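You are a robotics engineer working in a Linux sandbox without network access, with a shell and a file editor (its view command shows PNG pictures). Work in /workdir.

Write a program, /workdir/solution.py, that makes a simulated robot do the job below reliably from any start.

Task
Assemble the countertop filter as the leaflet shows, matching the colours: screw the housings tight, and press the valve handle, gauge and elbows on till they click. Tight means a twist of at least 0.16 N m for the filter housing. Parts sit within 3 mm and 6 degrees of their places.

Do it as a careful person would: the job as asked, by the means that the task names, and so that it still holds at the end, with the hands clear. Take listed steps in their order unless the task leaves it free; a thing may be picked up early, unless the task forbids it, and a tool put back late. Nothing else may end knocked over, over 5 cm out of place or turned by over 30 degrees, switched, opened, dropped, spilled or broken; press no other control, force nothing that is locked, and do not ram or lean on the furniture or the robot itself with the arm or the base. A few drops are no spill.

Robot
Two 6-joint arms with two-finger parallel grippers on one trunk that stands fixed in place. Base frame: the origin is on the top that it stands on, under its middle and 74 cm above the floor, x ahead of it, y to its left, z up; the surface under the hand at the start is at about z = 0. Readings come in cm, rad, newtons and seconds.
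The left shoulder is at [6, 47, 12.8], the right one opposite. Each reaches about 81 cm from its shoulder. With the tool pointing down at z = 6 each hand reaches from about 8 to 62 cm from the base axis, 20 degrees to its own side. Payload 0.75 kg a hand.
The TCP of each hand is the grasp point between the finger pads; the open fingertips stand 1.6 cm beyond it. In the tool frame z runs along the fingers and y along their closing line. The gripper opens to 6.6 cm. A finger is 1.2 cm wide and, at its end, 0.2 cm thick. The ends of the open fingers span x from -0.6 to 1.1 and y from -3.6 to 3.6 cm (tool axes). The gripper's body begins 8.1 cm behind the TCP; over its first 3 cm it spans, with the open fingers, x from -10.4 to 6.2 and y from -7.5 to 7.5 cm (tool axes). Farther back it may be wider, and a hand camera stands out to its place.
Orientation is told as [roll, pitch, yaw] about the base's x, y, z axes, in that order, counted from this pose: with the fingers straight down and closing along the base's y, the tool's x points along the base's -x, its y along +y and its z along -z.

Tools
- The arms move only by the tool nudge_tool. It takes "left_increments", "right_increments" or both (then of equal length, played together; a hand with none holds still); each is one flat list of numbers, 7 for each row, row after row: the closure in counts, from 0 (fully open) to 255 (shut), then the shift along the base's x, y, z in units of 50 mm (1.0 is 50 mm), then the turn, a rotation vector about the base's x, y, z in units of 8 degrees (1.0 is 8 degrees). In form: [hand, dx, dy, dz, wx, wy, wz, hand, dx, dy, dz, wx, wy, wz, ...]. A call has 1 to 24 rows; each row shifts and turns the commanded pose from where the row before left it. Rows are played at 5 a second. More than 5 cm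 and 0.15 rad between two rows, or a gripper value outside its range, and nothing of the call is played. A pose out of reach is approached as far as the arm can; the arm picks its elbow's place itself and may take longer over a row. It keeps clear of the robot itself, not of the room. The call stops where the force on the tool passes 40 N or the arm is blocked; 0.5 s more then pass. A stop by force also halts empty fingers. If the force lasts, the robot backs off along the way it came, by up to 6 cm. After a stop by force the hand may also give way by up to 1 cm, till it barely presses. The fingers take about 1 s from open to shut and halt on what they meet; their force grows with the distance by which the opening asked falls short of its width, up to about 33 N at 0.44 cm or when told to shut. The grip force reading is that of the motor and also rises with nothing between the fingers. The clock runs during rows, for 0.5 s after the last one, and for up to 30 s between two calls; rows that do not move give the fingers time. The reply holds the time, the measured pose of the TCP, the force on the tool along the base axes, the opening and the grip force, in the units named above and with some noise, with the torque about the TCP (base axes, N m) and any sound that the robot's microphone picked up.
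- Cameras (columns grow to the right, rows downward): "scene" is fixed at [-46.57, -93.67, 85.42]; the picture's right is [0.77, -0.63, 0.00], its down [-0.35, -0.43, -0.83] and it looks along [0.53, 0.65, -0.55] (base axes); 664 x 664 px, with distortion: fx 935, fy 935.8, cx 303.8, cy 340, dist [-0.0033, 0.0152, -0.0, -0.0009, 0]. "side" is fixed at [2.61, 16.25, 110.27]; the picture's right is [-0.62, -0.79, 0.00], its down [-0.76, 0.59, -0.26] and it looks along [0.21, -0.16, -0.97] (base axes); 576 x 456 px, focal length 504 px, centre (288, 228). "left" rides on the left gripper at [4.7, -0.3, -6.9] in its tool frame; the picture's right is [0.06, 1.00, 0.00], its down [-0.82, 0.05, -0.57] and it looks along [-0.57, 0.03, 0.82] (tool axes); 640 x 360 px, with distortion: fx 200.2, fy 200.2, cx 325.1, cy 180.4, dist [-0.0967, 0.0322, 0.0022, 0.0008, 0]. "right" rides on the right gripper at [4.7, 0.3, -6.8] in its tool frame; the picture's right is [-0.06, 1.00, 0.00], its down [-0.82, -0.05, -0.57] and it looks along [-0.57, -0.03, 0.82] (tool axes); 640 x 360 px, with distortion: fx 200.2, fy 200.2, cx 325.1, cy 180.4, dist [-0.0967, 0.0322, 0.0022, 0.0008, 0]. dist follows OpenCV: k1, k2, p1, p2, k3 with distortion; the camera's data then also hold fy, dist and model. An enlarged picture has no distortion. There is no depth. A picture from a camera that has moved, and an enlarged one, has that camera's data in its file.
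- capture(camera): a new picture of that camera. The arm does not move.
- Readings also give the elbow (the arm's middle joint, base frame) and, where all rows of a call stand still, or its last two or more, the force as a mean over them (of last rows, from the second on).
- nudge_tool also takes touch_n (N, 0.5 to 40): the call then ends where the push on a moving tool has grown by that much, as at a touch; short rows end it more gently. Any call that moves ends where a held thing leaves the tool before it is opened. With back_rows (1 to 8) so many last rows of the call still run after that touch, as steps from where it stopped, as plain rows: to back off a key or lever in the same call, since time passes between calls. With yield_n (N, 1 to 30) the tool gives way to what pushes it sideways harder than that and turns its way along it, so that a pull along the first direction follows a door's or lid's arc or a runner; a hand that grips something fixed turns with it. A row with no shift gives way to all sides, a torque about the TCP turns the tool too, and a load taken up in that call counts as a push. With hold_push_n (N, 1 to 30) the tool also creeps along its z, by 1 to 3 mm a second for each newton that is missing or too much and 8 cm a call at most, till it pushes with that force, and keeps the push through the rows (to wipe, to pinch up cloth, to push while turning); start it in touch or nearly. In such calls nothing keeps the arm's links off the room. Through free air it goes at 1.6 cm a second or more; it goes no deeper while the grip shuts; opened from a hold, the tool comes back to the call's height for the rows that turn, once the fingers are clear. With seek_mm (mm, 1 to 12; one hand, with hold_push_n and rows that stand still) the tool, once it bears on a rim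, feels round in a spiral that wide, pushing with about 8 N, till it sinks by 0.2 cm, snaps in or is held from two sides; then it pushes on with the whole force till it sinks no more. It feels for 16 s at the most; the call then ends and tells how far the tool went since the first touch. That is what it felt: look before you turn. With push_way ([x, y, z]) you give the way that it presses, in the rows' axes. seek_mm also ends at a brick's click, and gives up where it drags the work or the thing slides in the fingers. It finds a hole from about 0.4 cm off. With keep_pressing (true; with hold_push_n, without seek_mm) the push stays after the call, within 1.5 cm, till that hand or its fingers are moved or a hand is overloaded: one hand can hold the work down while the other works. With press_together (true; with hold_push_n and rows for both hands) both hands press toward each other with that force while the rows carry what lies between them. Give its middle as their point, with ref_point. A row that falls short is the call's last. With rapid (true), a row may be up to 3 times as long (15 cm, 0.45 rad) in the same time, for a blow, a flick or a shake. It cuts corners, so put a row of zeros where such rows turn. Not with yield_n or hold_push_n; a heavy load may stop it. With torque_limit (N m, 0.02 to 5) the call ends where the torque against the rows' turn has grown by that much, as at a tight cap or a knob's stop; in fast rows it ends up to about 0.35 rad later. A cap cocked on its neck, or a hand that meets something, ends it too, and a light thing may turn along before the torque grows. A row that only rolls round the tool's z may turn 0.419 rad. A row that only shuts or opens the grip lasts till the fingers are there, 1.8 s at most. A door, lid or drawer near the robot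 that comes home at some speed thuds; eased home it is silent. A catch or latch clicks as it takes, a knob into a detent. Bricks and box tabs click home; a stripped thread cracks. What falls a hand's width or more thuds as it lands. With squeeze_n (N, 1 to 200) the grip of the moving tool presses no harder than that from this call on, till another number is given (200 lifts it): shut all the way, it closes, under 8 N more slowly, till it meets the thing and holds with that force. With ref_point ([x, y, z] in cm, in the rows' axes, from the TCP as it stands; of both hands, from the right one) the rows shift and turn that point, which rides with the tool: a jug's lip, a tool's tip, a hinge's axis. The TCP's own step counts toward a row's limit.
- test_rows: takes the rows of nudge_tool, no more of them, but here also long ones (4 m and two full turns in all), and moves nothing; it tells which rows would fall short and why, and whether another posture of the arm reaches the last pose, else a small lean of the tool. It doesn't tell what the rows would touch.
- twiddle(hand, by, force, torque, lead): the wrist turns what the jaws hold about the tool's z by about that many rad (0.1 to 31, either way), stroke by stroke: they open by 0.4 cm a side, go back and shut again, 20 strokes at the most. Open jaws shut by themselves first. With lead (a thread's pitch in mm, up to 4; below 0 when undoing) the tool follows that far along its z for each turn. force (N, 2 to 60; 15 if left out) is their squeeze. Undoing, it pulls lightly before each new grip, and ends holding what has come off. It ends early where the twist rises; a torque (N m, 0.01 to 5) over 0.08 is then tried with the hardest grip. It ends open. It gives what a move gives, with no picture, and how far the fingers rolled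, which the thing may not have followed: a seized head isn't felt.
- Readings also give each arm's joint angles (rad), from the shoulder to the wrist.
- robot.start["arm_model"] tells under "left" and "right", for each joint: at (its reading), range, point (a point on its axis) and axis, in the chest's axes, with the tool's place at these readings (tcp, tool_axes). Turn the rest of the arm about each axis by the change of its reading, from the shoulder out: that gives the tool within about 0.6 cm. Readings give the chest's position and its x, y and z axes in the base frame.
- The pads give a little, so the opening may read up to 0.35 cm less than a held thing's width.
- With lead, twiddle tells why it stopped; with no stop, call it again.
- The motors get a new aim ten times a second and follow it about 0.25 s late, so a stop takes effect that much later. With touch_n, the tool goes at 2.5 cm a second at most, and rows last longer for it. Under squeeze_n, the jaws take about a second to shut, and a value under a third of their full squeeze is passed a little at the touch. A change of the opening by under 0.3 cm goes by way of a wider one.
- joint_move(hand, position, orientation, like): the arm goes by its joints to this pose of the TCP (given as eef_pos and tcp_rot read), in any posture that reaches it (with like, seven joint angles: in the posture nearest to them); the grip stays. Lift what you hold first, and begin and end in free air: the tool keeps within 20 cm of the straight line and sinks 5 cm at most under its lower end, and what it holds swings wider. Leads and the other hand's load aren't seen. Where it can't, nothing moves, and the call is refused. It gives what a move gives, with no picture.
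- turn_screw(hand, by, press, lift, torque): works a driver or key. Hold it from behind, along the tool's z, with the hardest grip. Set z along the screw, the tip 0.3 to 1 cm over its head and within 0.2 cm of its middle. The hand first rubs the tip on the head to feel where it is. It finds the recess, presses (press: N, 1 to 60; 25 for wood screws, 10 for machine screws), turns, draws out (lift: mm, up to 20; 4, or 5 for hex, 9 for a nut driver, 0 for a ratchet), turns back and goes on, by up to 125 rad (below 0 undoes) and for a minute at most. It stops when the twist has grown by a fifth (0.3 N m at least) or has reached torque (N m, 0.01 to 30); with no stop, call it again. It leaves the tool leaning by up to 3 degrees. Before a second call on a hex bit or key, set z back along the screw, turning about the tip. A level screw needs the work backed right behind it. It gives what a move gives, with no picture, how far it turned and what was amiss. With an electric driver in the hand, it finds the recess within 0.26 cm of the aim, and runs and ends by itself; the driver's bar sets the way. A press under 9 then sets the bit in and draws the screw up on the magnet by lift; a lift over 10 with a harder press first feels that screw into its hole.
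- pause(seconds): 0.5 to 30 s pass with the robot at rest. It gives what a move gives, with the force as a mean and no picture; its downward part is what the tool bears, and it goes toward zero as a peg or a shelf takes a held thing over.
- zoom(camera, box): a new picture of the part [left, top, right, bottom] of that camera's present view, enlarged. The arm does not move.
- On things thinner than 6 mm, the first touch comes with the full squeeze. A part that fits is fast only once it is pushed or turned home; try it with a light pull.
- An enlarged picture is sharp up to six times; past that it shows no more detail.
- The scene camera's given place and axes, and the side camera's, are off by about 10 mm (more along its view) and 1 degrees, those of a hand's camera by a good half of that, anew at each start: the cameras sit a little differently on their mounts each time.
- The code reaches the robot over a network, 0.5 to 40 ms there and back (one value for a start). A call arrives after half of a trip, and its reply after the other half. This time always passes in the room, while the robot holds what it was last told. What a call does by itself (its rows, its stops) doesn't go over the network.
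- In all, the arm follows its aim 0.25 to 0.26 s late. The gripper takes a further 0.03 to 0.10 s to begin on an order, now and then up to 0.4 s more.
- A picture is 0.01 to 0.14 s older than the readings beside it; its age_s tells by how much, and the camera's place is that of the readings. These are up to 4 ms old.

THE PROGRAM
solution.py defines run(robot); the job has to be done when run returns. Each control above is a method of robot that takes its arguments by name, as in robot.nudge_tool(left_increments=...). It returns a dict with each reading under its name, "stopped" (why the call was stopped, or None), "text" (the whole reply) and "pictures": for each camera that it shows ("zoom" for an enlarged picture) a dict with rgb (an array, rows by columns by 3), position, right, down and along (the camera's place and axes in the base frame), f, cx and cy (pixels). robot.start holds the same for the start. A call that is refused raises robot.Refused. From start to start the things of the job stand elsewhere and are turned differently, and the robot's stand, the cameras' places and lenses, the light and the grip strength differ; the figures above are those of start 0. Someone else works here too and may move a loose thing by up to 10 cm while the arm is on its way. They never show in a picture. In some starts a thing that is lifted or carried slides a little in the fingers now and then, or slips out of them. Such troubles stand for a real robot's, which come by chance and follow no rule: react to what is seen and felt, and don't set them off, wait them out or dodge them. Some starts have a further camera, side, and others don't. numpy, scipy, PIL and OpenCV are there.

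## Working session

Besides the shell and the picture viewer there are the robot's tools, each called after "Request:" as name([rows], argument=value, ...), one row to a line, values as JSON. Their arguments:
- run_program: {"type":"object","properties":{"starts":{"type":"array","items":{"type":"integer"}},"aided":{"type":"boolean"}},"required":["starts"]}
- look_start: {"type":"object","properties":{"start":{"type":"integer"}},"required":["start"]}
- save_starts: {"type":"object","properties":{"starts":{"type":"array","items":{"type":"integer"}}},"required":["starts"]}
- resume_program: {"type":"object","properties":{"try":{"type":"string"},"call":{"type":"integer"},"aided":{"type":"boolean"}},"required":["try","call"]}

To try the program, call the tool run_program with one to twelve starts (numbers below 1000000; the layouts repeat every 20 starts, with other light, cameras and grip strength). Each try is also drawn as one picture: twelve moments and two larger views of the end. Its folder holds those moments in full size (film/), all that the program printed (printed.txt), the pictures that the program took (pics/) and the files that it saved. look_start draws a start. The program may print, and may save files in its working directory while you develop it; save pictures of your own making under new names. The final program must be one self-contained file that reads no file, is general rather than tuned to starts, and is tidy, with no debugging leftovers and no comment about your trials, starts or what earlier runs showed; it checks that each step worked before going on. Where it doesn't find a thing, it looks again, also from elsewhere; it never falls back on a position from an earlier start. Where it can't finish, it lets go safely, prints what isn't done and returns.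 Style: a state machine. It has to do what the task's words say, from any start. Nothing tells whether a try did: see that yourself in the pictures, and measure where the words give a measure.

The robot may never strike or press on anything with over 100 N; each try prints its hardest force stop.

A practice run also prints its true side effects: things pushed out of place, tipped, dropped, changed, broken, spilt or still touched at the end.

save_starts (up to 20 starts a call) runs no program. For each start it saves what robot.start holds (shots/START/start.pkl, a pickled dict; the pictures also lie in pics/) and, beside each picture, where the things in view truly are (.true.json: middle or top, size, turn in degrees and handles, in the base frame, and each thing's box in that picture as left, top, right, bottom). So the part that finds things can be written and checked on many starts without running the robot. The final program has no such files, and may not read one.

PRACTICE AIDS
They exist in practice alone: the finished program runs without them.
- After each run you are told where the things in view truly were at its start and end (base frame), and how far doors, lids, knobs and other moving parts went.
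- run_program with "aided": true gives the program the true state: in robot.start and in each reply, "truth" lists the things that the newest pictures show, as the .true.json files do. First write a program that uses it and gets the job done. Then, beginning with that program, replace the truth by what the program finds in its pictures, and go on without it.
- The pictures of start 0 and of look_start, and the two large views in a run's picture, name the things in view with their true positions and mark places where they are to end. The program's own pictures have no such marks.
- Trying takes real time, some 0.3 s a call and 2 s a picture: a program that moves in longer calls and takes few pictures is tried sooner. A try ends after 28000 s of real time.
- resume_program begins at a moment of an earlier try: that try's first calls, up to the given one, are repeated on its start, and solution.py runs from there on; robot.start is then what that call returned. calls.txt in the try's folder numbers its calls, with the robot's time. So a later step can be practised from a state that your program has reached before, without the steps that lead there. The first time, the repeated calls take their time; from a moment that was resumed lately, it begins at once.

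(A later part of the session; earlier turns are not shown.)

```bash
cd /workdir; cat src/80_plan* src/60_room*
```

```text
# ---------------------------------------------------------------------------
# Choosing arms and grips
# ---------------------------------------------------------------------------

LEANS = np.r_[0, np.outer([5, 10, 17, 24, 31, 38, 45, 52, 65, 78, 90, 102, 115, 128, 135, 142], [1, -1]).ravel()] * DEG
YAW_STEP = 15 * DEG
RELAY_EFFORT, LYING_EFFORT = 3.5, 14.0


@dataclass(frozen=True, eq=False)
class Hold:
    """An arm's grip on a part, with the tool's pose in the part's frame."""
    arm: Arm
    pinch: Pinch
    tool: np.ndarray

    @property
    def lean(self):
        return np.pi - tilt_of(self.tool)

    @property
    def aslant(self):
        """Whether it serves only to bring the part to another spot on the table."""
        return self.lean > 36 * DEG


@dataclass
class Stop:
    """A part's pose with a hold on it, and how awkward that is."""
    effort: float
    hold: Hold
    pose: np.ndarray


@dataclass
class Leg:
    """One carry of a part, to its seat or to a spot from which it is taken anew."""
    effort: float
    start: Stop = None
    end: Stop = None
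    to_seat: bool = False

    @property
    def hold(self):
        return self.start.hold


def easiest(options):
    return min(options, key=lambda option: option.effort, default=Leg(np.inf))


def list_holds(arms, kind):
    return [Hold(arm, pinch, tool_pose(pinch.point, yaw, lean))
            for arm, pinch, lean in itertools.product(arms, kind.pinches, LEANS)
            for yaw in np.arange(0, (kind.period or YAW_STEP) - 1e-6, YAW_STEP)
            if pinch.line is None or abs(turn(Z * yaw)[:3, 1] @ pinch.line) > 0.999]


def hangs_well(tool):
    """Whether a tool points down more than sideways, and closes about level."""
    return abs(tool[2, 1]) < 0.2 and tool[2, 2] < -0.55


def effort_of(hold, pose, rise, obstacles):
    """How awkward it is to bring the hand down by `rise` to its hold on a part; infinite where it can't be done."""
    arm, tool = hold.arm, pose @ hold.tool
    raised = shift(Z * rise) @ tool
    if not (hangs_well(tool) and arm.reaches(raised, 0.8) and arm.reaches(tool, 0.8)):
        return np.inf
    hand = hand_points(hold.pinch.opening)
    points, floor = apply(tool, hand), PLATE_TOP * (pose[2, 3] > PLATE_TOP - 0.1)
    gap = min(obstacles.clearance(points), points[hand[:, 2] < -2, 2].min() - floor)
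    if gap < 0.35:
        return np.inf
    spin, lean = abs(arm.joints_for(tool)[5]), np.pi - tilt_of(tool)
    return (hold.pinch.effort + (lean / (20 * DEG)) ** 2 + 10 * abs(tool[2, 1]) + max(2 - gap, 0) ** 2
            + 0.15 * max(4 - arm.linkage.stretch(raised), 0) ** 2 + 0.05 * spin + 3 * max(spin - 2.6, 0))


def blindness(room, part, hold, seat):
    """An effort for how little of the foot the hand's camera sees as the part nears its seat."""
    arm, pose = hold.arm, shift(Z * 2.5) @ seat
    view = View(arm, arm.lens, arm.joints_for(pose @ hold.tool), hold.pinch.width)
    blockers = view.blockers(room.screens(part) + [(solid, pose) for solid in part.kind.screens])
    samples = border_samples(arm.lens, FOOT, inverse(view.camera) @ room.foot, blockers)
    return (220 / (1 + sum(border.weight * len(points) for border, points, _, _ in samples))) ** 2


def pick_risk(part, hold, pose):
    """An effort for a camera that is too low to judge a grip, and for a closing line on which the fingers have snagged."""
    tool = pose @ hold.tool
    return 25 * max(-tool[2, 0] - 0.5, 0) + 8 * sum(abs(tool[:3, 1] @ line) > 0.9 for line in part.snags)


def stops_at(kind, pose, rise, holds, obstacles, surcharge=None):
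    """For each hold that will do at a pose, its easiest stop among the turns that leave the part the same."""
    def stop(hold, like):
        effort = effort_of(hold, like, rise, obstacles[hold.arm])
        return Stop(effort + surcharge(hold, like) if surcharge and effort < np.inf else effort, hold, like)

    likes = [pose @ turn(Z * yaw) for yaw in np.arange(0, 2 * np.pi - 1e-6, kind.period or YAW_STEP)]
    stops = [easiest(stop(hold, like) for like in likes) for hold in holds]
    return {each.hold: each for each in sorted(stops, key=lambda each: each.effort) if each.effort < np.inf}


def join(starts, ends, to_seat):
    return easiest(Leg(stop.effort + ends[hold].effort, stop, ends[hold], to_seat) for hold, stop in starts.items() if hold in ends)


def handiest_spots(room, part, arms, count=5):
    obstacles = room.obstacles(arms[0], part)

    def drawback(spot):
        spans = np.array([norm((spot - arm.linkage.shoulder)[:2]) for arm in arms])
        return (np.square(np.maximum(abs(spans - 38) - 8, 0)).sum() / 50 + 0.01 * norm(spot - part.pose[:3, 3])
                + 0.1 * (8 - gaps[tuple(spot)]) ** 2)

    gaps = {tuple(spot): obstacles.clearance(spot[None] + 2 * Z, 8.0) for spot in room.spots}
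    chosen = []
    for spot in sorted(room.spots, key=drawback):
        if gaps[tuple(spot)] > 4.2 and len(chosen) < count and all(norm(spot - other) > 3.5 for other in chosen):
            chosen.append(spot)
    return chosen


def plan_seating(room, job, part, picks, holds):
    """The first leg of the easiest way to the seat, straight or by way of one spot."""
    kind, seat = job.kind, room.foot @ job.seat(job.kind.home)
    on_table = {arm: room.obstacles(arm, part) for arm in room.arms}
    seats = stops_at(kind, seat, kind.gates[0].height - kind.home + 1.5, [hold for hold in holds if not hold.aslant],
                     {arm: room.obstacles(arm, part, seat) for arm in room.arms}, partial(blindness, room, part))
    best = join(picks, seats, True)
    for giver, taker in itertools.product(room.arms, repeat=2):
        first, second = ([hold for hold in stops if hold.arm is arm][:12] for stops, arm in ((picks, giver), (seats, taker)))
        for spot in handiest_spots(room, part, (giver, taker)) if first and second else ():
            for attitude in attitudes(kind, False, 2 * YAW_STEP):
                if best.effort > picks[first[0]].effort + seats[second[0]].effort + RELAY_EFFORT + 0.5:
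                    pose = kind.resting(attitude, spot)
                    leg = join(picks, stops_at(kind, pose, 3.0, first, on_table), False)
                    rest = join(stops_at(kind, pose, 3.0, second, on_table), seats, True)
                    best = easiest([best, replace(leg, effort=leg.effort + rest.effort + RELAY_EFFORT)])
    return best


def plan_righting(room, part, picks, holds):
    """A leg that stands the part up on a spot, or else lays it on its side where it can be stood up."""
    kind, best = part.kind, Leg(np.inf)
    on_table = {arm: room.obstacles(arm, part) for arm in room.arms}
    for arm in room.arms:
        first = [hold for hold in picks if hold.arm is arm]
        halfway = [hold for hold in holds if hold.arm is arm and abs(hold.lean - 45 * DEG) < DEG]
        sides = [turn(tumble) @ roll for tumble in kind.tumbles if norm(tumble) == np.pi / 2
                 for roll in (attitudes(kind, False, YAW_STEP) if kind is GAUGE else [np.eye(4)])]
        for spot, side in itertools.product(handiest_spots(room, part, [arm]), [np.eye(4), *sides]):
            fitting = [hold for hold in first if not kind.period or hangs_well(side @ hold.tool)]
            for yaw in np.arange(0, 2 * np.pi, 2 * YAW_STEP) if fitting else ():
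                pose = kind.resting(turn(Z * yaw) @ side, spot)
                leg = join(picks, stops_at(kind, pose, 3.0, fitting, on_table), False)
                leg.effort += LYING_EFFORT * (not stands(side))
                if leg.effort < best.effort and not stands(side):
                    leg.effort += easiest(stops_at(kind, pose, 3.0, halfway, on_table, partial(pick_risk, Part(kind))).values()).effort
                best = easiest([best, leg])
    return best


def plan_leg(room, job, part):
    """The next leg for a resting part."""
    holds = list_holds(room.arms, job.kind)
    obstacles = {arm: room.obstacles(arm, part, part.pose) for arm in room.arms}
    picks = stops_at(job.kind, part.pose, 3.0, holds, obstacles, partial(pick_risk, part))
    return plan_seating(room, job, part, picks, holds) if stands(part.pose) else plan_righting(room, part, picks, holds)


def replan_leg(room, job, part, hold, regrip):
    """A leg for a part that is in a hold already. At the worst it is laid on a spot just as it hangs."""
    picks, holds = {hold: Stop(0.0, hold, part.pose)}, list_holds(room.arms, job.kind)
    leg = plan_seating(room, job, part, picks, holds if regrip else [*holds, hold])
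    if leg.effort == np.inf:
        leg = plan_righting(room, part, picks, holds)
    if leg.effort == np.inf:
        obstacles = {hold.arm: room.obstacles(hold.arm, part)}
        poses = [job.kind.resting(tool_pose((0, 0, 0), yaw) @ inverse(hold.tool), spot)
                 for spot in handiest_spots(room, part, [hold.arm]) for yaw in np.arange(0, 2 * np.pi, 3 * YAW_STEP)]
        leg = easiest(join(picks, stops_at(job.kind, pose, 3.0, picks, obstacles), False) for pose in poses)
    return leg


@dataclass
class Stroke:
    """A hold on a housing, the yaw at which the hand takes it, and how far the hand can turn it from there."""
    effort: float
    hold: Hold
    start: float
    length: float


def plan_stroke(room, part, near):
    """The longest stroke, with little lean and, where it matters little, by the arm that is `near`."""
    strokes, yaws = [], np.arange(0, 4 * np.pi, YAW_STEP)
    for hold in list_holds(room.arms, HOUSING):
        if hold.lean > 25 * DEG:
            continue
        obstacles = room.obstacles(hold.arm, part, part.pose)
        free = [effort_of(hold, upright(part.pose[:3, 3], yaw), 1.5, obstacles) < 5 for yaw in yaws]
        for is_free, run in itertools.groupby(zip(free, yaws), key=lambda pair: pair[0]):
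            run = [yaw for _, yaw in run]
            length = run[-1] - run[0]
            if is_free and len(run) > 2:
                strokes.append(Stroke(THREAD_TURN / length + hold.lean / (3 * DEG) + (hold.arm is not near), hold, run[-1], length))
    if not strokes:
        raise Setback("no hand can turn the housing")
    return easiest(strokes)


# ---------------------------------------------------------------------------
# What stands where, and ways through it
# ---------------------------------------------------------------------------

TRUNK = [Solid(lathe([(5.3, 0), (5.3, 6), (3.5, 12)], count=17)),
         Solid(np.vstack([circle(3.5, 8, count=13), circle(3.5, 70, (-14, 0), count=13)]))]
ARM_BASE = [Solid(lathe([(9.3, 0), (9.3, 13), (6.5, 17)], count=17)), Solid(lathe([(11.5, 0), (11.5, 1.5)], count=17))]
HAND = Solid(hand_points(FULL_WIDTH))
LEAFLET_BODY = Solid(LEAFLET.points, WHITE)


class Room:
    def __init__(self, arms, jobs):
        self.arms, self.jobs = arms, jobs
        self.parts = [Part(job.kind) for job in jobs]
        self.foot = self.leaflet = None
        self.spots = []

    def put_foot(self, pose):
        self.foot = upright([*pose[:2, 3], PLATE_TOP], yaw_of(pose))

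    def fixtures(self):
        things = [(solid, np.eye(4)) for solid in TRUNK]
        things += [(solid, shift([*arm.linkage.shoulder[:2], 0])) for arm in self.arms for solid in ARM_BASE]
        return things + ([] if self.leaflet is None else [(LEAFLET_BODY, self.leaflet)])

    def frame(self):
        return [] if self.foot is None else [(solid, self.foot) for solid in (PLATE, *FOOT.solids)]

    def placed(self, without=None):
        """The kinds and poses of the parts that lie about or are on the foot."""
        return ([(part.kind, part.pose) for part in self.parts if part is not without and not part.lost]
                + [(job.kind, self.foot @ job.seat(job.kind.home)) for job in self.jobs if job.done])

    def screens(self, without=None):
        return self.fixtures() + [(solid, pose) for kind, pose in self.placed(without) for solid in kind.screens]

    def obstacles(self, arm, part=None, at=None):
        """All that an arm's hand must keep off, but for a part and for what bears that part at a pose."""
        things = self.frame() + [(kind.hull, pose) for kind, pose in self.placed(part)]
        if at is not None and part.kind.bottom(at) > PLATE_TOP - 1:
            things = [(solid, pose) for solid, pose in things
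                      if solid is not PLATE and norm((apply(pose, solid.middle) - at[:3, 3])[:2]) > 1.2]
        return Obstacles(things + self.fixtures() + [(HAND, parking(other)) for other in self.arms if other is not arm])


class Obstacles:
    def __init__(self, things):
        self.things = [(solid, inverse(pose)) for solid, pose in things]
        corners = [apply(pose, solid.points) for solid, pose in things]
        self.low, self.high = np.array([points.min(0) for points in corners]), np.array([points.max(0) for points in corners])

    def clearance(self, points, enough=3.0):
        low, high = points.min(0), points.max(0)
        gap = min(enough, ROOM_FRONT - high[0], ROOM_LEFT - high[1])
        for index in np.flatnonzero(((self.low < high + enough) & (self.high > low - enough)).all(1)):
            solid, to_solid = self.things[index]
            gap = min(gap, solid.gap(apply(to_solid, points)).min())
        return gap


def parking(arm):
    return arm.station(30, 5 * DEG, 27)


def lookouts(room, place):
    """Arms and poses from which to look for a thing: close together about a place, and farther apart away from it."""
    options, chosen = [], []
    for arm in room.arms:
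        obstacles = room.obstacles(arm)
        for radius, heading in itertools.product(range(18, 52, 3), range(-40, 125, 6)):
            pose = arm.eased(arm.station(radius, heading * DEG, 19, (radius - 44) * 0.8 * DEG))
            if pose is not None and obstacles.clearance(apply(pose, HAND.points)) > 2.5:
                options.append((norm((apply(pose, Z * 19) - place)[:2]), arm, pose))
    for distance, arm, pose in sorted(options, key=lambda option: option[0]):
        if all(norm(apply(pose - other, Z * 19)) > min(7 + 0.4 * distance, 20) for _, other in chosen):
            chosen.append((arm, pose))
    return chosen


def ascent(arm, pose, height, pivot):
    """The joints on the way straight up from a pose to a height, leaning where the reach asks for it."""
    rises = np.linspace(0, max(height - pose[2, 3], 0), 12)
    poses = [pose, *(arm.eased(shift(Z * rise) @ pose, pivot, 0.4 + 0.05 * rise) for rise in rises[1:])]
    return None if poses[-1] is None else [arm.joints_for(each) for each in poses if each is not None]


def lift(arm, height):
    way = ascent(arm, arm.pose, height, PAD)
    if way is None:
        raise Setback("the hand can't rise")
    arm.follow(way, 2.0)
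    if arm.adrift:
        arm.reset(arm.pose_at(way[-1]))


def travel(arm, goal, obstacles, load=None, lowest=4.0):
    """Go up, across and down to a pose. `load` holds the points of a held part, in the tool's frame."""
    points = hand_points(FULL_WIDTH) if load is None else np.vstack([hand_points(round(arm.width, 1)), load])
    pivot = PAD if load is None else load[apply(goal, load)[:, 2].argmin()]
    hang = max(pose[2, 3] - apply(pose, points)[:, 2].min() for pose in (arm.pose, goal))
    best_gap, best = -np.inf, None
    for height in np.arange(lowest + hang, 38, 2.5):
        up, down = ascent(arm, arm.pose, height, pivot), ascent(arm, goal, height, pivot)
        if up is None or down is None:
            continue
        across = np.linspace(up[-1], down[-1], 8 + int(30 * abs(up[-1] - down[-1]).max()))
        swept = [apply(arm.pose_at(joints), points) for joints in across]
        gap = min(min(obstacles.clearance(each), each[:, 2].min() - lowest + 3) for each in swept)
        if gap > best_gap + 0.1:
            best_gap, best = gap, np.array([*up, *across, *down[::-1]])
        if gap > 2.2:
            break
    if best_gap < 0.3:
        raise Blocked("there is no clear way")
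    arm.trim = np.zeros(6)
    arm.follow(best, 3.5)
```

```bash
cd /workdir; cat src/70_search* src/25_parts*
```

```text
# ---------------------------------------------------------------------------
# Finding things
# ---------------------------------------------------------------------------

TABLE_X, TABLE_Y = (0, 66), (-64, 60)


def grid(reach, step, heights=(0,)):
    steps = np.arange(-reach, reach + 1e-6, step)
    return box(steps, steps, heights)


def table_points(step):
    return np.stack(np.meshgrid(np.arange(*TABLE_X, step), np.arange(*TABLE_Y, step), [0.0], indexing="ij"), -1).reshape(-1, 3)


def find_mount(arm, views):
    """How the camera sits on the hand, from the fingertips in its pictures."""
    shape, fits = finger_shape(views[0].width), []
    for view in views:
        guess = sweep(view.picture, shape, arm.given_mount, grid(1.8, 0.2, np.arange(-2.4, 2.5, 0.3)), 0.12).pose
        fits.append(fit_shape(view.picture, shape, guess, guess, reach=0.3, slack=(0.008, 0.008, 0.008, 1, 1, 1)))
    fits = [fit for fit in fits if fit.share > 0.6]
    if not fits:
        raise Setback(f"the {arm.side} camera doesn't show its fingers")
    return min(fits, key=lambda fit: sum(norm((fit.pose - other.pose)[:3, 3]) for other in fits)).pose


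def blobs(view, paint, height):
    """Where the patches of a paint lie, if they are at a given height."""
    _, _, stats, middles = cv2.connectedComponentsWithStats(np.uint8(paint.covers(view.picture.logs, strict=True)))
    largest = [index for index in 1 + np.argsort(-stats[1:, cv2.CC_STAT_AREA])[:12] if stats[index, cv2.CC_STAT_AREA] > 12]
    if not largest:
        return []
    camera = view.camera
    rays = view.picture.rays(middles[largest]) @ camera[:3, :3].T
    return [camera[:3, 3] + ray * (height - camera[2, 3]) / ray[2] for ray in rays if ray[2] < -0.3]


def find_foot(views):
    """Try each pair of coloured patches that are as far apart as two of the foot's marks."""
    marks = {RED: STUBS["red"], BLUE: STUBS["blue"], YELLOW: STUBS["valve"], ORANGE: SOCKETS["ceramic"]}
    fits = []
    for view in views:
        found, rough = {paint: blobs(view, paint, PLATE_TOP + 0.4) for paint in marks}, []
        for one, other in itertools.combinations(marks, 2):
            span = complex(*marks[other]) - complex(*marks[one])
            for here, there in itertools.product(found[one], found[other]):
                ratio = complex(*(there - here)[:2]) / span
                if abs(abs(ratio) - 1) < 0.12:
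                    middle = np.r_[np.add(marks[one], marks[other]) / 2, 0.4]
                    guess = upright((here + there) / 2, np.angle(ratio)) @ shift(-middle)
                    rough.append(view.sweep(FOOT, guess, grid(0.4, 0.4), 0.4))
        if rough:
            fits.append(view.fit(FOOT, best_of(rough).pose, reach=1.0))
    fit = best_of(fits)
    if fit.share < 0.4 or fit.shown < 100:
        raise Setback("the foot doesn't show")
    return fit.pose


def track_foot(view, guess, things=(), slack=(0.1, 0.1, 0.1, 2, 2, 2)):
    """Fit the foot to a view, from a guess that may be a few cm off."""
    fits = [view.fit(FOOT, guess, things, slack=slack)]
    if fits[0].share < 0.7:
        rough = best_of(view.sweep(FOOT, guess @ turn(Z * yaw * DEG), grid(3.6, 0.3), 0.3, things) for yaw in (0, -4, 4))
        for start in (guess, rough.pose):
            fits.append(view.fit(FOOT, view.fit(FOOT, start, things, reach=1.4, slack=slack).pose, things, start, slack=slack))
    return best_of(fits)


def calibrate(arms, sightings):
    """Set the arms' errors so that all their sightings of the foot agree on one level pose, and return that."""
    floor = np.diag(np.square([0.003] * 3 + [0.08] * 3))
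    notes = [(view, inverse(view.arm.pose_at(view.joints)) @ fit.pose, np.linalg.inv(np.linalg.cholesky(fit.covariance + floor)))
             for view, fit in sightings]

    def unpack(values):
        return upright([*values[:2], PLATE_TOP], values[2]), dict(zip(arms, values[3:].reshape(len(arms), -1)))

    def misfits(values):
        foot, errors = unpack(values)
        gaps = [inverse(view.arm.pose_at(view.joints, errors[view.arm]) @ seen) @ foot for view, seen, _ in notes]
        return np.concatenate([weights @ np.r_[rotation_vector(gap), gap[:3, 3]] for gap, (_, _, weights) in zip(gaps, notes)]
                              + [each / ERROR_SPREAD for each in errors.values()])

    guess = best_of(fit for _, fit in sightings).pose
    start = np.concatenate([guess[:2, 3], [yaw_of(guess)], *(arm.errors for arm in arms)])
    foot, errors = unpack(least_squares(misfits, start, loss="soft_l1", f_scale=2, x_scale="jac", max_nfev=40).x)
    for arm in arms:
        arm.errors = errors[arm]
    return foot


def find_cast(sightings):
    """How the colour of the foot's plate differs in some views from the one that the paints are meant for."""
    spots, logs = box(np.arange(-14, 15), (-6, -2.6, -1, 6.3), [0]), []
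    for view, fit in sightings:
        points = apply(fit.pose, spots)
        logs += list(view.values(view.picture.logs, points[view.shows(points)]))
    return np.median([each - each[1] for each in logs], 0) - [0.02, 0, -0.07]


def find_leaflet(views):
    middle = np.array([52.0, -8.0, 0.0])
    rough = best_of(view.sweep(LEAFLET, upright(middle + place, yaw * DEG), grid(5, 0.7), 0.6)
                    for view in views for place in box((-4, 4), (-9, 0, 9), [0]) for yaw in (-4, 0, 4))
    fit = best_of(view.fit(LEAFLET, rough.pose, reach=1.5, slack=(0.005, 0.005, 0.1, 2, 2, 0.2)) for view in views)
    if fit.share < 0.3:
        raise Setback("the leaflet doesn't show")
    return fit.pose


def attitudes(kind, tumbled, step):
    """The ways in which a part can be turned as it rests: upright, or tumbled."""
    if tumbled:
        return [turn(Z * yaw) @ turn(tumble) for tumble in kind.tumbles for yaw in np.arange(0, 2 * np.pi, step)]
    return [turn(Z * yaw) for yaw in np.arange(0, kind.period or step, step)]


def resting_slack(pose, shifts):
    """The slack of a resting part: it turns freely about the vertical, and tips but little."""
    vertical = abs(pose[2, :3]) > 0.7
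    return np.r_[np.where(vertical, 0.3, 0.03 if stands(pose) else 0.006), np.where(vertical, 0.35, shifts)]


def distinct(kind, fits, count, apart=0.8):
    """The best fits that don't overlap."""
    chosen = []
    while fits and len(chosen) < count:
        chosen.append(best_of(fits))
        taken = apply(chosen[-1].pose, kind.hull.middle)
        fits = [fit for fit in fits
                if fit is not chosen[-1] and norm(apply(fit.pose, kind.hull.middle) - taken) >= apart * kind.hull.radius]
    return chosen


def propose(view, kind, tumbled, places, things, apart=0.4):
    """A few poses at which a view may show a part that rests on one of some closely spaced places."""
    places, rough = places[view.overlooks(places)], []
    masks = {paint: cv2.dilate(np.uint8(paint.covers(view.picture.logs, strict=True)), np.ones((3, 3))) > 0 for paint in kind.marks}
    for attitude in attitudes(kind, tumbled, (15 if kind.hull.radius > 4 else 60 if kind.sketch and not tumbled else 30) * DEG):
        rest, shown = kind.resting(attitude), np.zeros(len(places), bool)
        for paint, mark in list(kind.marks.items())[:None if tumbled else 1]:
            points = places + apply(rest, mark)
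            painted = view.values(masks[paint], points)
            shown[painted] |= view.shows(points[painted], things)
        marked = places[shown]
        tiles = (marked // 10) @ [100, 1, 0]
        for tile in np.unique(tiles):
            middle = marked[tiles == tile].mean(0)
            rough.append(view.sweep(kind.from_afar(rest), shift(middle) @ rest, marked[tiles == tile] - middle, 0.2, things))
    return distinct(kind, [fit for fit in rough if fit.share > 0.3], 4, apart)


def pooled(pose, fits):
    """One verdict on a pose from its fits in several views; a view in which it may be hidden counts less."""
    weights = [0.1 + fit.share for fit in fits]
    return Fit(pose, np.dot(weights, [fit.shown for fit in fits]), np.dot(weights, [fit.expected for fit in fits]))


def find_parts(views, kind, tumbled, places, things, count):
    """Where the views show parts of a kind, the surest first."""
    for solid, pose in things:
        places = places[solid.gap(apply(inverse(pose), places + Z)) > 0.5]
    rough, fine = [], []
    for proposal in (fit.pose for view in views for fit in propose(view, kind, tumbled, places, things)):
        rough.append(pooled(proposal, [view.sweep(kind.from_afar(proposal), proposal, grid(0.4, 0.2), 0.2, things)
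                                       for view in views if view.overlooks(proposal[:3, 3])]))
    for proposal in (fit.pose for fit in distinct(kind, rough, count + 2, 0.4)):
        shape, near = kind.from_afar(proposal), [view for view in views if view.overlooks(proposal[:3, 3])]
        pose = best_of(view.fit(shape, proposal, things, reach=0.4, slack=resting_slack(proposal, 0.6)) for view in near).pose
        fine.append(pooled(pose, [view.fit(shape, pose, things, reach=0.3, slack=[0.02] * 3 + [0.25] * 3) for view in near]))
    return distinct(kind, fine, count)


def refit(view, kind, guess, things, slack):
    """Fit a part close by. While its borders don't show clearly, try again from guesses scattered about the best."""
    best, random = view.fit(kind.shape, guess, things, reach=0.25, slack=slack), np.random.default_rng(0)
    if kind is GAUGE:
        rolled = best_of(view.sweep(kind.shape, best.pose @ spin, grid(0, 1), 0.12, things) for spin in attitudes(kind, False, 15 * DEG))
        rolled = view.fit(kind.shape, rolled.pose, things, reach=0.25, slack=[0.006, 0.006, 0.1, 0.1, 0.1, 0.1])
        if rolled.share > best.share + 0.08:
            best, guess = rolled, rolled.pose
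    for _ in range(12):
        if best.share > kind.clear_share:
            break
        change = turn_about(kind.pinches[0].point, random.normal(0, 0.04, 3)) @ shift(random.normal(0, 0.25, 3))
        best = best_of([best, view.fit(kind.shape, best.pose @ change, things, guess, reach=0.35, slack=slack)])
    return best


def locate(view, kind, guess, things, reach, turned=False):
    """Fit a resting part that is within `reach` of a guess, and maybe turned any way."""
    guess, half = (level(guess), turned * kind.period / 2) if stands(guess) else (guess, 0)
    rough = [view.sweep(kind.shape, guess @ turn(Z * yaw), grid(reach, 0.15, (-0.5, 0, 0.5)), 0.12, things)
             for yaw in np.arange(-half, half + 1e-6, 15 * DEG)]
    rough = sorted(rough, key=lambda fit: -fit.merit)[:3]
    return best_of(refit(view, kind, fit.pose, things, resting_slack(fit.pose, 2.0)) for fit in rough)


def track_held(view, kind, guess, things):
    """Fit a held part. It counts as having slid or swung between the pads only where that fits plainly better."""
    slack, tool = [0.05] * 3 + [0.3] * 3, view.arm.pose_at(view.joints)
    still, fit = view.fit(kind.shape, guess, things, reach=0, slack=[1e-4] * 6), refit(view, kind, guess, things, slack)
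    if fit.share < still.share + 0.06:
        fit = still
    if fit.share > 0.7 * kind.clear_share:
        return fit
    slides = grid(1.8, 0.15) @ tool[:3, [0, 2, 1]].T
    rough = best_of(view.sweep(kind.shape, turn_about(apply(tool, PAD), tool[:3, 1] * angle * DEG) @ guess, slides, 0.12, things)
                    for angle in range(-48, 49, 6))
    moved = refit(view, kind, rough.pose, things, slack)
    return moved if moved.share > kind.clear_share else fit


def identify(arm, kind, guess, things):
    """Take a close look at a place where a part may rest in any way. A part that is partly hidden counts less."""
    middle = apply(guess, kind.hull.middle)
    view = arm.look(middle + box(*[(-kind.hull.radius - 1, kind.hull.radius + 1)] * 2, (-2, 2)))
    places = grid(2.1, 0.3) + [*middle[:2], kind.bottom(guess)]
    fits = [fit for tumbled in (False, True) for fit in propose(view, kind, tumbled, places, things, 0)]
    fits = [view.fit(kind.from_afar(fit.pose), fit.pose, things, slack=resting_slack(fit.pose, 0.6)) for fit in fits]
    fit = best_of(refit(view, kind, fit.pose, things, resting_slack(fit.pose, 1.0)) for fit in fits)
    return replace(fit, shown=fit.shown * min(view.shows(apply(fit.pose, kind.shape.points), things).mean() / 0.85, 1))


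def spot_part(arm, kind, places, things):
    """Look about for a part, and closely at the likeliest places."""
    view, best = arm.look(), Fit(np.eye(4))
    rough = [fit for tumbled in (False, True) for fit in find_parts([view], kind, tumbled, places, things, 2)]
    for fit in distinct(kind, rough, 3, 0.9):
        if fit.share > 0.25 and best.share < kind.clear_share:
            best = best_of([best, identify(arm, kind, fit.pose, things)])
    return best if best.shown > 40 else Fit(best.pose)


def find_spots(views, things):
    """Places on the table about which the views show no edge."""
    def near(flags):
        disc = cv2.getStructuringElement(cv2.MORPH_ELLIPSE, (17, 17))
        return cv2.filter2D(np.float32(flags).reshape(rows, -1), -1, disc).ravel()

    points = table_points(0.4)
    rows, votes = len(np.unique(points[:, 0])), np.zeros(len(points))
    for view in views:
        edges = norm(cv2.morphologyEx(view.picture.logs, cv2.MORPH_GRADIENT, np.ones((3, 3)))) > 0.25
        plain = view.overlooks(points)
        plain[plain] = view.shows(points[plain], things)
        votes += (near(~plain) < 0.5) * np.where(near(view.values(edges, points)) < 2.5, 1, -1.5)
    return points[(votes > 0) & (np.rint(points / 0.4) % 5 == 0).all(1)]


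# ---------------------------------------------------------------------------
# The parts and the steps of the leaflet
# ---------------------------------------------------------------------------

@dataclass(frozen=True)
class Pinch:
    """Where the pads can meet a part. Without a closing line, any line across the part's axis will do."""
    point: tuple
    width: float
    line: tuple = None
    effort: float = 0.0

    @property
    def opening(self):
        return min(self.width + 2, FULL_WIDTH)


@dataclass(frozen=True)
class Gate:
    """A height over the plate at which a part's underside must be within `play` of its seat's axis."""
    height: float
    play: float = 0.06


@dataclass(eq=False)
class Kind:
    """`marks` gives a point for each telling paint, and `period` the turn after which the part is the same again.

    `home` is the height of its underside over the plate when it sits, and `tumbles` are the turns that lead
    to the other ways in which it can lie. A `sketch` stands in for borders too fine to be seen from afar.
    """
    shape: Shape
    marks: dict
    pinches: list
    period: float
    gates: list
    home: float
    tumbles: list
    clear_share: float = 0.75
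    sketch: Shape = None

    @property
    def snaps(self):
        """Whether it is pressed onto one of the foot's stubs."""
        return self.home > 0

    @cached_property
    def hull(self):
        return Solid(self.shape.points)

    @cached_property
    def screens(self):
        """The bodies that hide what is behind it."""
        return [solid for solid in self.shape.solids if solid.paint is not GLASS] or self.shape.borders[:1]

    @cached_property
    def silhouette(self):
        return Shape(self.shape.solids, [border for border in self.shape.borders if isinstance(border, Solid)])

    def from_afar(self, pose):
        return (self.sketch or self.shape) if stands(pose) else self.silhouette

    def top(self, pose):
        return apply(pose, self.shape.points)[:, 2].max()

    def bottom(self, pose):
        return apply(pose, self.shape.points)[:, 2].min()

    def resting(self, attitude, place=(0, 0, 0)):
        """The pose with which it lies, so turned, on a point of a level surface."""
        return shift(place - np.r_[apply(attitude, self.hull.middle)[:2], self.bottom(attitude)]) @ attitude


def cartridge(paint):
    return Kind(cartridge_shape(paint), marks={paint: (0, 0, 5.0)}, pinches=[Pinch((0, 0, 6.1), 3.5)], period=0,
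                gates=[Gate(2.4, 0.08)], home=0, tumbles=[X * np.pi / 2])


def elbow(paint):
    return Kind(elbow_shape(paint), marks={paint: (0, 0, 2.0)}, period=2 * np.pi,
                pinches=[Pinch((0, 0, 1.6), 1.7, (1, 0, 0)), Pinch((0, -0.53, 2.05), 2.75, (0, 1, 0), 1.0)],
                gates=[Gate(1.8)], home=0.5, tumbles=[Y * np.pi / 2, -Y * np.pi / 2])


HOUSING = Kind(housing_shape(), marks={PALE_SKY: (0, 2.7, 1.4)}, pinches=[Pinch((0, 0, 7.0), 5.4)], period=0,
               gates=[Gate(8.2, 0.3), Gate(1.2)], home=0, tumbles=[X * np.pi / 2, X * np.pi],
               clear_share=0.6, sketch=housing_sketch())
HANDLE = Kind(handle_shape(), marks={YELLOW: (0, 0, 0.8)}, period=np.pi,
              pinches=[Pinch((0, 0, 0.85), 1.2, (0, 1, 0)), Pinch((0, 0, 0.85), 4.4, (1, 0, 0), 1.5)],
              gates=[Gate(1.5)], home=0.5, tumbles=[X * np.pi / 2, X * np.pi])
GAUGE = Kind(gauge_shape(), marks={WHITE: (0, 0, 2.7), YELLOW: (0.85, 0, 0.2)}, period=2 * np.pi,
             pinches=[Pinch((0, 0, 1.9), 4.0)], gates=[Gate(1.7)], home=0.5,
             tumbles=[X * np.pi / 2, X * 55 * DEG, X * np.pi], clear_share=0.65, sketch=gauge_sketch())
CARTRIDGES = {"sediment": cartridge(WHITE), "carbon": cartridge(BLACK), "ceramic": cartridge(ORANGE)}
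ELBOWS = {"red": elbow(RED), "blue": elbow(BLUE)}
PLAINEST_FIRST = [CARTRIDGES["ceramic"], *ELBOWS.values(), HANDLE, CARTRIDGES["carbon"], HOUSING, CARTRIDGES["sediment"], GAUGE]
FOOT, LEAFLET = foot_shape(), leaflet_shape()
PLATE = FOOT.borders[0]
THREAD_LENGTH, THREAD_TURN = 0.9, 6 * np.pi


@dataclass(eq=False)
class Part:
    """A loose part. While it is lost, its pose is only the place at which to begin looking.

    `snags` are the closing lines along which the fingers didn't get round it.
    """
    kind: Kind
    pose: np.ndarray = field(default_factory=lambda: shift(X * 30))
    lost: bool = True
    sought: bool = False
    snags: list = field(default_factory=list)


@dataclass(eq=False)
class Job:
    """A seat on the foot. Its part is first seated, then fast (clicked or screwed tight), and done once checked."""
    step: int
    name: str
    kind: Kind
    place: tuple
    seated: bool = False
    fast: bool = False
    done: bool = False
    turned: float = 0.0
    twist: float = 0.0
    attempts: int = 0
    doubts: int = 0
    setbacks: int = 0

    def seat(self, height):
        return shift([*self.place, height])


def list_jobs():
    return [*(Job(2, f"{name} cartridge", kind, SOCKETS[name]) for name, kind in CARTRIDGES.items()),
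            *(Job(3, f"housing of the {name} cartridge", HOUSING, place) for name, place in SOCKETS.items()),
            Job(4, "valve handle", HANDLE, STUBS["valve"]),
            Job(5, "gauge", GAUGE, STUBS["gauge"]),
            *(Job(6, f"{name} elbow", kind, STUBS[name]) for name, kind in ELBOWS.items())]
```

```bash
cd /workdir/dev; cat e_log.py; cat sb.sh rg.sh; ./sb.sh 026
```

```text
# ---- dev instrumentation ----
import time as _time, pickle as _pickle, sys as _sys
np.set_printoptions(precision=2, suppress=True, linewidth=220)
_NAMES={'sediment cartridge':CARTRIDGES['sediment'],'carbon cartridge':CARTRIDGES['carbon'],'ceramic cartridge':CARTRIDGES['ceramic'],'filter housing':HOUSING,'valve handle':HANDLE,'pressure gauge':GAUGE,'red elbow':ELBOWS['red'],'blue elbow':ELBOWS['blue']}
_KN={v:k for k,v in _NAMES.items()}
class _Spy:
    def __init__(s,r): s.r=r; s.start=r.start; s.Refused=r.Refused; s.n=0; s.truth=[]; s.t=0; s.pics=0
    def __getattr__(s,k):
        def f(**a):
            s.n+=1; r=getattr(s.r,k)(**a); s.t=r.get('time',s.t)
            if k in('capture','zoom'): s.truth=r.get('truth',[]); s.pics+=1
            if r.get('stopped') or r.get('heard') or 'out of reach' in r.get('text',''): print('   !',s.n,r.get('stopped'),r.get('heard'),[l for l in r['text'].split('\n') if not l.startswith(('left','right','chest','time'))][:3])
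            return r
        return f
def _tp(t):
    T=upright([*t['centre'][:2],t['foot_top_z'][0]+(3 if t['name']=='filter foot' else 0)],t.get('yaw',0)*DEG)
    return T@shift(Y*0.53) if 'elbow' in t['name'] else T
def _p6(T): return f'{T[:3,3]}{(rotation_vector(T)/DEG).round(1)}'
def _rel(T): return f'{T[:3,3]} tilt{(T[:2,2]/DEG).round(1)} yaw {yaw_of(T)/DEG:.1f}'
_last={}
def _wrapf(name):
    f=globals()[name]
    def g(*a,**k):
        r=f(*a,**k); _last[name]=r; return r
    globals()[name]=g
for _n in('track_held','locate'): _wrapf(_n)
_fit=View.fit
def _vfit(s,shape,*a,**k):
    r=_fit(s,shape,*a,**k)
    if shape is FOOT: _last['foot']=r
    return r
View.fit=_vfit
_look=Arm.look
def _alook(s,*a,**k):
    v=_look(s,*a,**k); _last['view']=v; return v
Arm.look=_alook
_REC=[]
def _note(s,what):
    v=_last['view']; _REC.append(dict(n=s.arm.robot.n,what=what,side=v.arm.side,camera=v.camera,mount=v.arm.mount,width=v.width,kind=_KN[s.job.kind],part=s.part and s.part.pose,foot=s.foot,place=s.job.place,truth=s.arm.robot.truth,placed=[(_KN[k],p) for k,p in s.room.placed(s.part)],aim=v.arm.aim,cast=v.arm.cast,joints=v.joints))
def _true_rel(s):
    F=[_tp(t) for t in s.arm.robot.truth if t['name']=='filter foot']
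    if F: _last['F']=F[0]
    P=[inverse(_last['F']@s.job.seat(0))@_tp(t) for t in s.arm.robot.truth if t['name']==_KN[s.job.kind] and 'F' in _last]
    if not P: return ''
    T=min(P,key=lambda T:norm(T[:2,3])); return f' TRUE {T[:3,3]} yaw {yaw_of(T)/DEG:.1f}'
def _after(name,fn):
    f=getattr(Assembly,name)
    def g(s,*a,**k):
        try: return f(s,*a,**k)
        finally:
            try: fn(s)
            except Exception as e: print('   log error',name,repr(e))
    setattr(Assembly,name,g)
def _l_sight(s):
    f=_last['foot']; _note(s,'sight')
    print(f"   {s.arm.robot.n} sight {_rel(inverse(s.foot@s.job.seat(0))@s.part.pose)} sh {_last['track_held'].share:.2f} foot {f.share:.2f}/{f.shown:.0f} Fz {s.arm.force[2]:.0f}"+_true_rel(s))
def _l_part(s):
    _note(s,'part'); print(f"   {s.arm.robot.n} part {_rel(s.part.pose)} sh {_last['locate'].share:.2f} miss {apply(inverse(s.arm.pose)@s.part.pose@s.leg.start.hold.tool,PAD)-PAD}")
def _l_grasp(s):
    _note(s,'held'); print(f"   {s.arm.robot.n} held w {s.arm.width} dev {_p6(shift(-PAD)@s.held@s.leg.start.hold.tool@shift(PAD))} sh {_last['track_held'].share:.2f}")
def _l_plan(s):
    l=s.leg; h=l.start.hold
    print(f"   plan {h.arm.side} w {h.pinch.width} lean {np.degrees(np.arctan2(-h.tool[2,0],-h.tool[2,2])):.0f} eff {l.effort:.1f}={l.start.effort:.1f}+{l.end.effort:.1f} from {l.start.pose[:3,3].round(1)} to {'SEAT' if l.to_seat else ''}{l.end.pose[:3,3].round(1)}")
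def _l_survey(s):
    r=s.room; print('   foot',_rel(r.foot),'leaflet',r.leaflet is not None and r.leaflet[:2,3],'spots',len(r.spots),*[(a.errors[:6]/DEG).round(1) for a in r.arms]); print('  ',*[f"{_KN[p.kind][:4]}{None if p.lost else p.pose[:2,3].round()}" for p in r.parts])
_wrapf('best_of')
def _l_seated(s):
    f=_last['foot']; _note(s,'check')
    print(f"   {s.arm.robot.n} seated {_rel(inverse(s.seat(s.job.kind.home))@s.part.pose)} sh {_last['best_of'].share:.2f} foot {f.share:.2f}/{f.shown:.0f} pad {apply(inverse(s.foot@s.job.seat(0))@s.arm.pose,PAD)}"+_true_rel(s))
_TW=[]
def _l_screw(s): print(f"   twist",*_TW,f"F {s.arm.force} turned {s.job.turned:.2f} fast {s.job.fast}"); _TW.clear()
_twist=Arm.twist.fget
def _tw(a): _TW.append(f'{_twist(a):.2f}'[1:]); return _twist(a)
Arm.twist=property(_tw)
def _l_straddle(s): print(f"   stroke {s.stroke.hold.arm.side} {s.stroke.length:.1f} lean {np.degrees(np.arcsin(-s.stroke.hold.tool[2,0])):.0f}")
_identify=identify
def identify(arm,kind,guess,things):
    t=_time.time(); f=_identify(arm,kind,guess,things); print(f"   identify {apply(guess,kind.hull.middle)} -> {apply(f.pose,kind.hull.middle)} tilt {tilt_of(f.pose)/DEG:.0f} sh {f.share:.2f} {_time.time()-t:.0f}s"); return f
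for _n,_f in(('sight',_l_sight),('see_seated',_l_seated),('screw',_l_screw),('press',_l_screw),('straddle',_l_straddle),('see_part',_l_part),('lift',_l_grasp),('reroute',_l_plan),('plan',_l_plan),('survey',_l_survey)): _after(_n,_f)
_T0=_time.time()
def _state(name):
    f=getattr(Assembly,name)
    def g(s):
        if name!='choose': print(f'{name.upper()} {s.job.name} call {s.arm.robot.n} t {s.arm.robot.t:.0f} real {_time.time()-_T0:.0f}')
        if name in('choose','recover'): _keep(s,name)
        return f(s)
    setattr(Assembly,name,g)
for _s in State:
    if _s is not State.END: _state(_s.name.lower())
class _P(_pickle.Pickler):
    def persistent_id(s,o):
        if isinstance(o,_Spy): return 'robot'
        if isinstance(o,Kind): return _KN[o]
        if isinstance(o,Picture): return 'pic'
        if isinstance(o,type) and globals().get(o.__name__) is o: return 'class '+o.__name__
def _keep(s,name):
    with open(f'state{s.arm.robot.n}_{name}.pkl','wb') as f: _P(f).dump(s.__dict__)
def _restore(robot,file):
    class U(_pickle.Unpickler):
        def persistent_load(s,k): return robot if k=='robot' else _NAMES[k] if k in _NAMES else None if k=='pic' else globals()[k[6:]]
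    s=object.__new__(Assembly); s.__dict__.update(U(open(file,'rb')).load())
    import re,os
    robot.n=int(re.search(r'state(\d+)_',file).group(1)); st=_pickle.load(open(os.path.dirname(file)+'/start.pkl','rb')); _pickle.dump(st,open('start.pkl','wb'))
    for a in s.room.arms: a.lens=Picture(st['pictures'][a.side])
    first=[State[file.split('_')[-1][:-4].upper()]]; sv=s.survey
    s.survey=lambda: first.pop() if first else sv()
    return s
RESUME=None
def run(robot):
    spy=_Spy(robot); out=_sys.stdout; _sys.stdout=open('log.txt','w',buffering=1)
    try:
        if RESUME: _restore(spy,RESUME).run()
        else: _pickle.dump(robot.start,open('start.pkl','wb')); Assembly(spy).run()
    finally: _pickle.dump(_REC,open('rec.pkl','wb')); _sys.stdout=out; print(*[l[:110] for l in open('log.txt').read().split('\n') if l[:1].islower() and not l.startswith(('check','halted')) or l.startswith(('Not','The'))][-3:],sep='\n')
#!/bin/sh
# setbacks of runs
for d in /workdir/runs/$1*; do echo "== $(basename $d)"; awk '/^[A-Z][A-Z]+ .* call /{for(i=1;i<=NF;i++) if($i=="call") c=$(i+1)} /^[a-z].*, [a-z_]+: |^Not/{print "  " c, substr($0,1,100)} /^   !/ && !/snap/{print "  " substr($0,4,90)}' $d/log.txt | sed 's/housing of the \([a-z]*\) cartridge/H-\1/; s/the //g'; done
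#!/bin/sh
# log between calls: rg.sh RUN a b [width]
awk -v a=$2 -v b=$3 '{ if ($1+0>0) c=$1; else if ($1=="!") c=$2; else for(i=1;i<=NF;i++) if($i=="call") c=$(i+1)} c+0>=a && c+0<=b' /workdir/runs/$1/log.txt | grep -v -e '^PLAN' -e '^GRASP' -e '^RELEASE' -e '^APPROACH' -e ^CHECK -e ^LIFT -e ^AIM -e ^RECOVER -e ^SCREW | sed 's/  */ /g; s/\[ /[/g; s/ \]/]/g; s/ t [0-9]* real.*//; s/housing of the \([a-z]*\) cartridge/H-\1/' | cut -c1-${4:-150}
== 026_start14
  ! 432 None pop ['heard: pop']
== 026_start24
  ! 274 None None []
  273 H-carbon, release: a pose was out of reach
  279 H-ceramic, approach: part isn't where it was
  ! 443 None pop ['heard: pop']
== 026_start28
  167 H-carbon, approach: part isn't where it was
  ! 332 stopped in row 3 (right hand): force on tool passed its limit at 42 N (r
  327 valve handle, grasp: stopped in row 3 (right hand): force on tool passed its limit at 42 N (
  ! 347 stopped in row 3 (right hand): force on tool passed its limit at 40 N (r
  340 valve handle, grasp: stopped in row 3 (right hand): force on tool passed its limit at 40 N (
  355 valve handle, grasp: fingers don't get round part
  391 valve handle, grasp: fingers didn't close on part
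== 026_start30
  314 H-ceramic, straddle: place is out of reach
  320 H-ceramic, revisit: there is no clear way
  324 H-ceramic, straddle: place is out of reach
  415 valve handle, insert: part doesn't go down
  433 valve handle, insert: part doesn't go down
== 026_start31
  195 H-carbon, approach: part isn't where it was
  281 H-ceramic, aim: foot isn't where it was
== 026_start32
  ! 477 None pop ['heard: pop']
== 026_start33
== 026_start35
== 026_start36
  431 blue elbow, grasp: fingers don't get round part
== 026_start37
== 026_start38
  379 gauge, approach: part isn't where it was
  503 blue elbow, insert: part doesn't go down
  521 blue elbow, insert: part doesn't go down
== 026_start39
  ! 327 None None []
  326 valve handle, grasp: a pose was out of reach
  ! 416 None pop ['heard: pop']
```

```bash
cd /workdir/dev; ./rg.sh 026_start14 426 440; echo; ./rg.sh 026_start39 410 424; echo; ./rg.sh 026_start28 322 412
```

```text
 426 sight [-0.14 -0.22 3.52] tilt[0.1 -0.9] yaw 1.7 sh 0.81 foot 0.90/154 Fz 0 TRUE [-0.14 -0.23 3.5] yaw 3.0
 428 sight [-0.03 0.04 1.95] tilt[-0.1 -1.8] yaw 0.1 sh 0.82 foot 0.92/140 Fz -0 TRUE [0. 0.17 2.] yaw 1.0
INSERT blue elbow call 428
 430 sight [0.02 0.02 0.55] tilt[-0. 0.] yaw -0.4 sh 0.80 foot 0.90/120 Fz 2 TRUE [-0. 0.07 0.6] yaw 1.0
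PRESS blue elbow call 430
 ! 431 None snap ['heard: snap']
 ! 432 None pop ['heard: pop']
 twist F [-2.1 2.4 0.2] turned 0.00 fast True
 435 seated [-0. -0.02 -0.15] tilt[-0. -0.1] yaw 0.8 sh 0.94 foot 0.85/135 pad [0.11 0.12 6.27] TRUE [-0. 0.07 0.5] yaw 1.0
 plan left w 1.7 lean 0 eff 5.8=0.1+0.0 from [40.3 39.4 0.1] to [13.7 2.6 0.]
 437 part [40.45 39.14 -0.48] tilt[1. -0.4] yaw -21.8 sh 0.89 miss [-0.34 0.03 6.26]
 439 part [40.61 39.19 -0.19] tilt[-0.7 -0.5] yaw -22.5 sh 0.91 miss [0.04 -0.13 2.36]

 410 sight [-0.08 -0.07 2.] tilt[1. -0.6] yaw -0.1 sh 0.76 foot 0.96/171 Fz 1 TRUE [-0.07 0.02 2.1] yaw -1.0
 412 sight [-0.1 -0.07 2.] tilt[1. -0.7] yaw -0.1 sh 0.73 foot 0.95/171 Fz -1 TRUE [-0.07 0.02 2.1] yaw -1.0
INSERT blue elbow call 412
 414 sight [-0.05 0.01 0.51] tilt[1.1 -0.9] yaw -0.5 sh 0.80 foot 0.96/142 Fz 4 TRUE [0.03 0.02 0.6] yaw -1.0
PRESS blue elbow call 414
 ! 415 None snap ['heard: snap']
 ! 416 None pop ['heard: pop']
 twist F [0.5 -0.5 -0.2] turned 0.00 fast True
 419 seated [0.01 0.01 0.01] tilt[0. -0.] yaw -1.7 sh 0.93 foot 0.91/191 pad [0.05 -0.09 6.82] TRUE [0.03 0.02 0.5] yaw -1.0
 plan left w 1.7 lean 0 eff 7.8=0.1+0.4 from [28.3 13.9 0.2] to [8.7 8. 0.]
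 421 part [28.43 13.78 0.53] tilt[-1. -0.2] yaw 104.6 sh 0.96 miss [0.2 -0.26 5.08]
 423 part [28.41 13.75 0.39] tilt[-0.6 -0.1] yaw 106.8 sh 0.95 miss [0.02 0.17 2.74]

 325 seated [0.03 -0.06 -0.15] tilt[-0.1 0.5] yaw -0.3 sh 0.76 foot 0.76/232 pad [0.19 0.25 12.5] TRUE [-0.02 0.01 0.] yaw -84.0
 plan right w 4.4 lean 0 eff 5.0=1.8+3.1 from [22.6 -42.8 0.2] to SEAT[43.1 -11. 3.5]
 327 part [22.89 -42.56 0.29] tilt[1.5 0.6] yaw -65.0 sh 0.90 miss [-0.37 0.34 4.76]
 329 part [22.87 -42.53 0.34] tilt[1.3 0.2] yaw -65.0 sh 0.93 miss [-0.03 -0.02 1.94]
 331 part [22.88 -42.51 0.33] tilt[1.3 0.3] yaw -64.9 sh 0.93 miss [0.09 0.03 0.55]
 ! 332 stopped in row 3 (right hand): the force on the tool passed its limit at 42 N (the readings are from after the stop); the commanded pose is now
valve handle, grasp: stopped in row 3 (right hand): the force on the tool passed its limit at 42 N (the readings are from after the stop); the command
SEARCH valve handle call 335
 identify [22.64 -42.65 1.01] -> [22.69 -42.59 1.05] tilt 2 sh 0.87 3s
 plan right w 4.4 lean -10 eff 5.1=1.7+3.4 from [22.7 -42.6 0.3] to SEAT[43.1 -11. 3.5]
 340 part [22.88 -42.52 0.32] tilt[0.6 0.5] yaw -65.1 sh 0.92 miss [-0.72 0.11 4.65]
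 342 part [22.85 -42.54 0.32] tilt[1.1 0.5] yaw -65.4 sh 0.96 miss [-0.17 0.12 1.8]
 344 part [22.88 -42.51 0.3] tilt[1.3 0.4] yaw -65.1 sh 0.97 miss [-0.01 0.04 0.55]
 346 part [22.89 -42.49 0.29] tilt[1.1 0.3] yaw -65.1 sh 0.97 miss [0.02 0.04 0.54]
 ! 347 stopped in row 3 (right hand): the force on the tool passed its limit at 40 N (the readings are from after the stop); the commanded pose is now
valve handle, grasp: stopped in row 3 (right hand): the force on the tool passed its limit at 40 N (the readings are from after the stop); the command
SEARCH valve handle call 350
 identify [22.59 -42.66 1.02] -> [22.74 -42.53 1.09] tilt 2 sh 0.92 3s
 plan right w 4.4 lean -10 eff 5.1=1.7+3.4 from [22.8 -42.5 0.3] to SEAT[43.1 -11. 3.5]
 355 part [22.94 -42.49 0.21] tilt[0.5 0.6] yaw -65.2 sh 0.94 miss [-0.8 -0.06 4.86]
 357 part [22.91 -42.49 0.31] tilt[1. 0.5] yaw -65.3 sh 0.95 miss [-0.18 0.04 1.72]
 359 part [22.93 -42.47 0.29] tilt[1.1 0.3] yaw -65.2 sh 0.95 miss [-0.05 -0.03 0.57]
 361 part [22.92 -42.49 0.27] tilt[1.2 0.3] yaw -65.1 sh 0.97 miss [-0.04 -0.04 0.57]
 363 part [22.92 -42.43 0.25] tilt[1.1 0.3] yaw -65.2 sh 0.97 miss [-0.03 -0.03 0.57]
 365 part [22.93 -42.43 0.26] tilt[1.2 0.5] yaw -65.3 sh 0.97 miss [-0.02 -0.03 0.57]
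valve handle, grasp: the fingers don't get round the part
SURVEY valve handle call 367
 foot [39.69 -6.11 3.] tilt[0. 0.] yaw 79.9 leaflet [52.62 -6.9] spots 836 [-1.2 0.1 -0.5 3.6 0.9 -0.1] [1. 0.1 -0.5 -1.8 0.4 2.5]
 valv[23. -43.] pres[20. 28.] red [45. 33.] blue[30. 20.]
 plan right w 1.2 lean -10 eff 9.8=2.1+0.3 from [22.6 -42.8 0.3] to [36. -46. 0.]
 391 part [22.68 -42.56 0.36] tilt[-0.4 -0.1] yaw -64.5 sh 0.96 miss [-0.57 0.16 4.51]
 393 part [22.75 -42.55 0.58] tilt[-0.4 -0.3] yaw -64.9 sh 0.89 miss [-0.38 0.12 1.77]
 395 part [22.76 -42.56 0.3] tilt[-1.4 -0.9] yaw -65.0 sh 0.96 miss [-0.09 -0.19 0.64]
 397 part [22.78 -42.56 0.29] tilt[-1.7 -1.1] yaw -65.0 sh 0.95 miss [-0.03 0.05 0.22]
valve handle, grasp: the fingers didn't close on the part
SEARCH valve handle call 400
 identify [22.66 -42.63 0.9] -> [22.74 -42.54 0.94] tilt 2 sh 0.95 4s
 plan right w 4.4 lean 0 eff 13.1=10.0+3.1 from [22.8 -42.5 0.1] to SEAT[43.1 -11.2 3.5]
 405 part [22.93 -42.49 0.17] tilt[0.5 0.3] yaw -71.7 sh 0.90 miss [0.03 -0.06 4.88]
 407 part [22.94 -42.52 0.23] tilt[0. 0.3] yaw -71.7 sh 0.87 miss [0.02 -0.08 1.99]
 409 part [22.93 -42.5 0.26] tilt[0.1 0.2] yaw -71.2 sh 0.82 miss [0. 0. 0.67]
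 412 held w 4.3 dev [-0.05 0.01 0.58][-0.4 1.6 -0.4] sh 0.96
```

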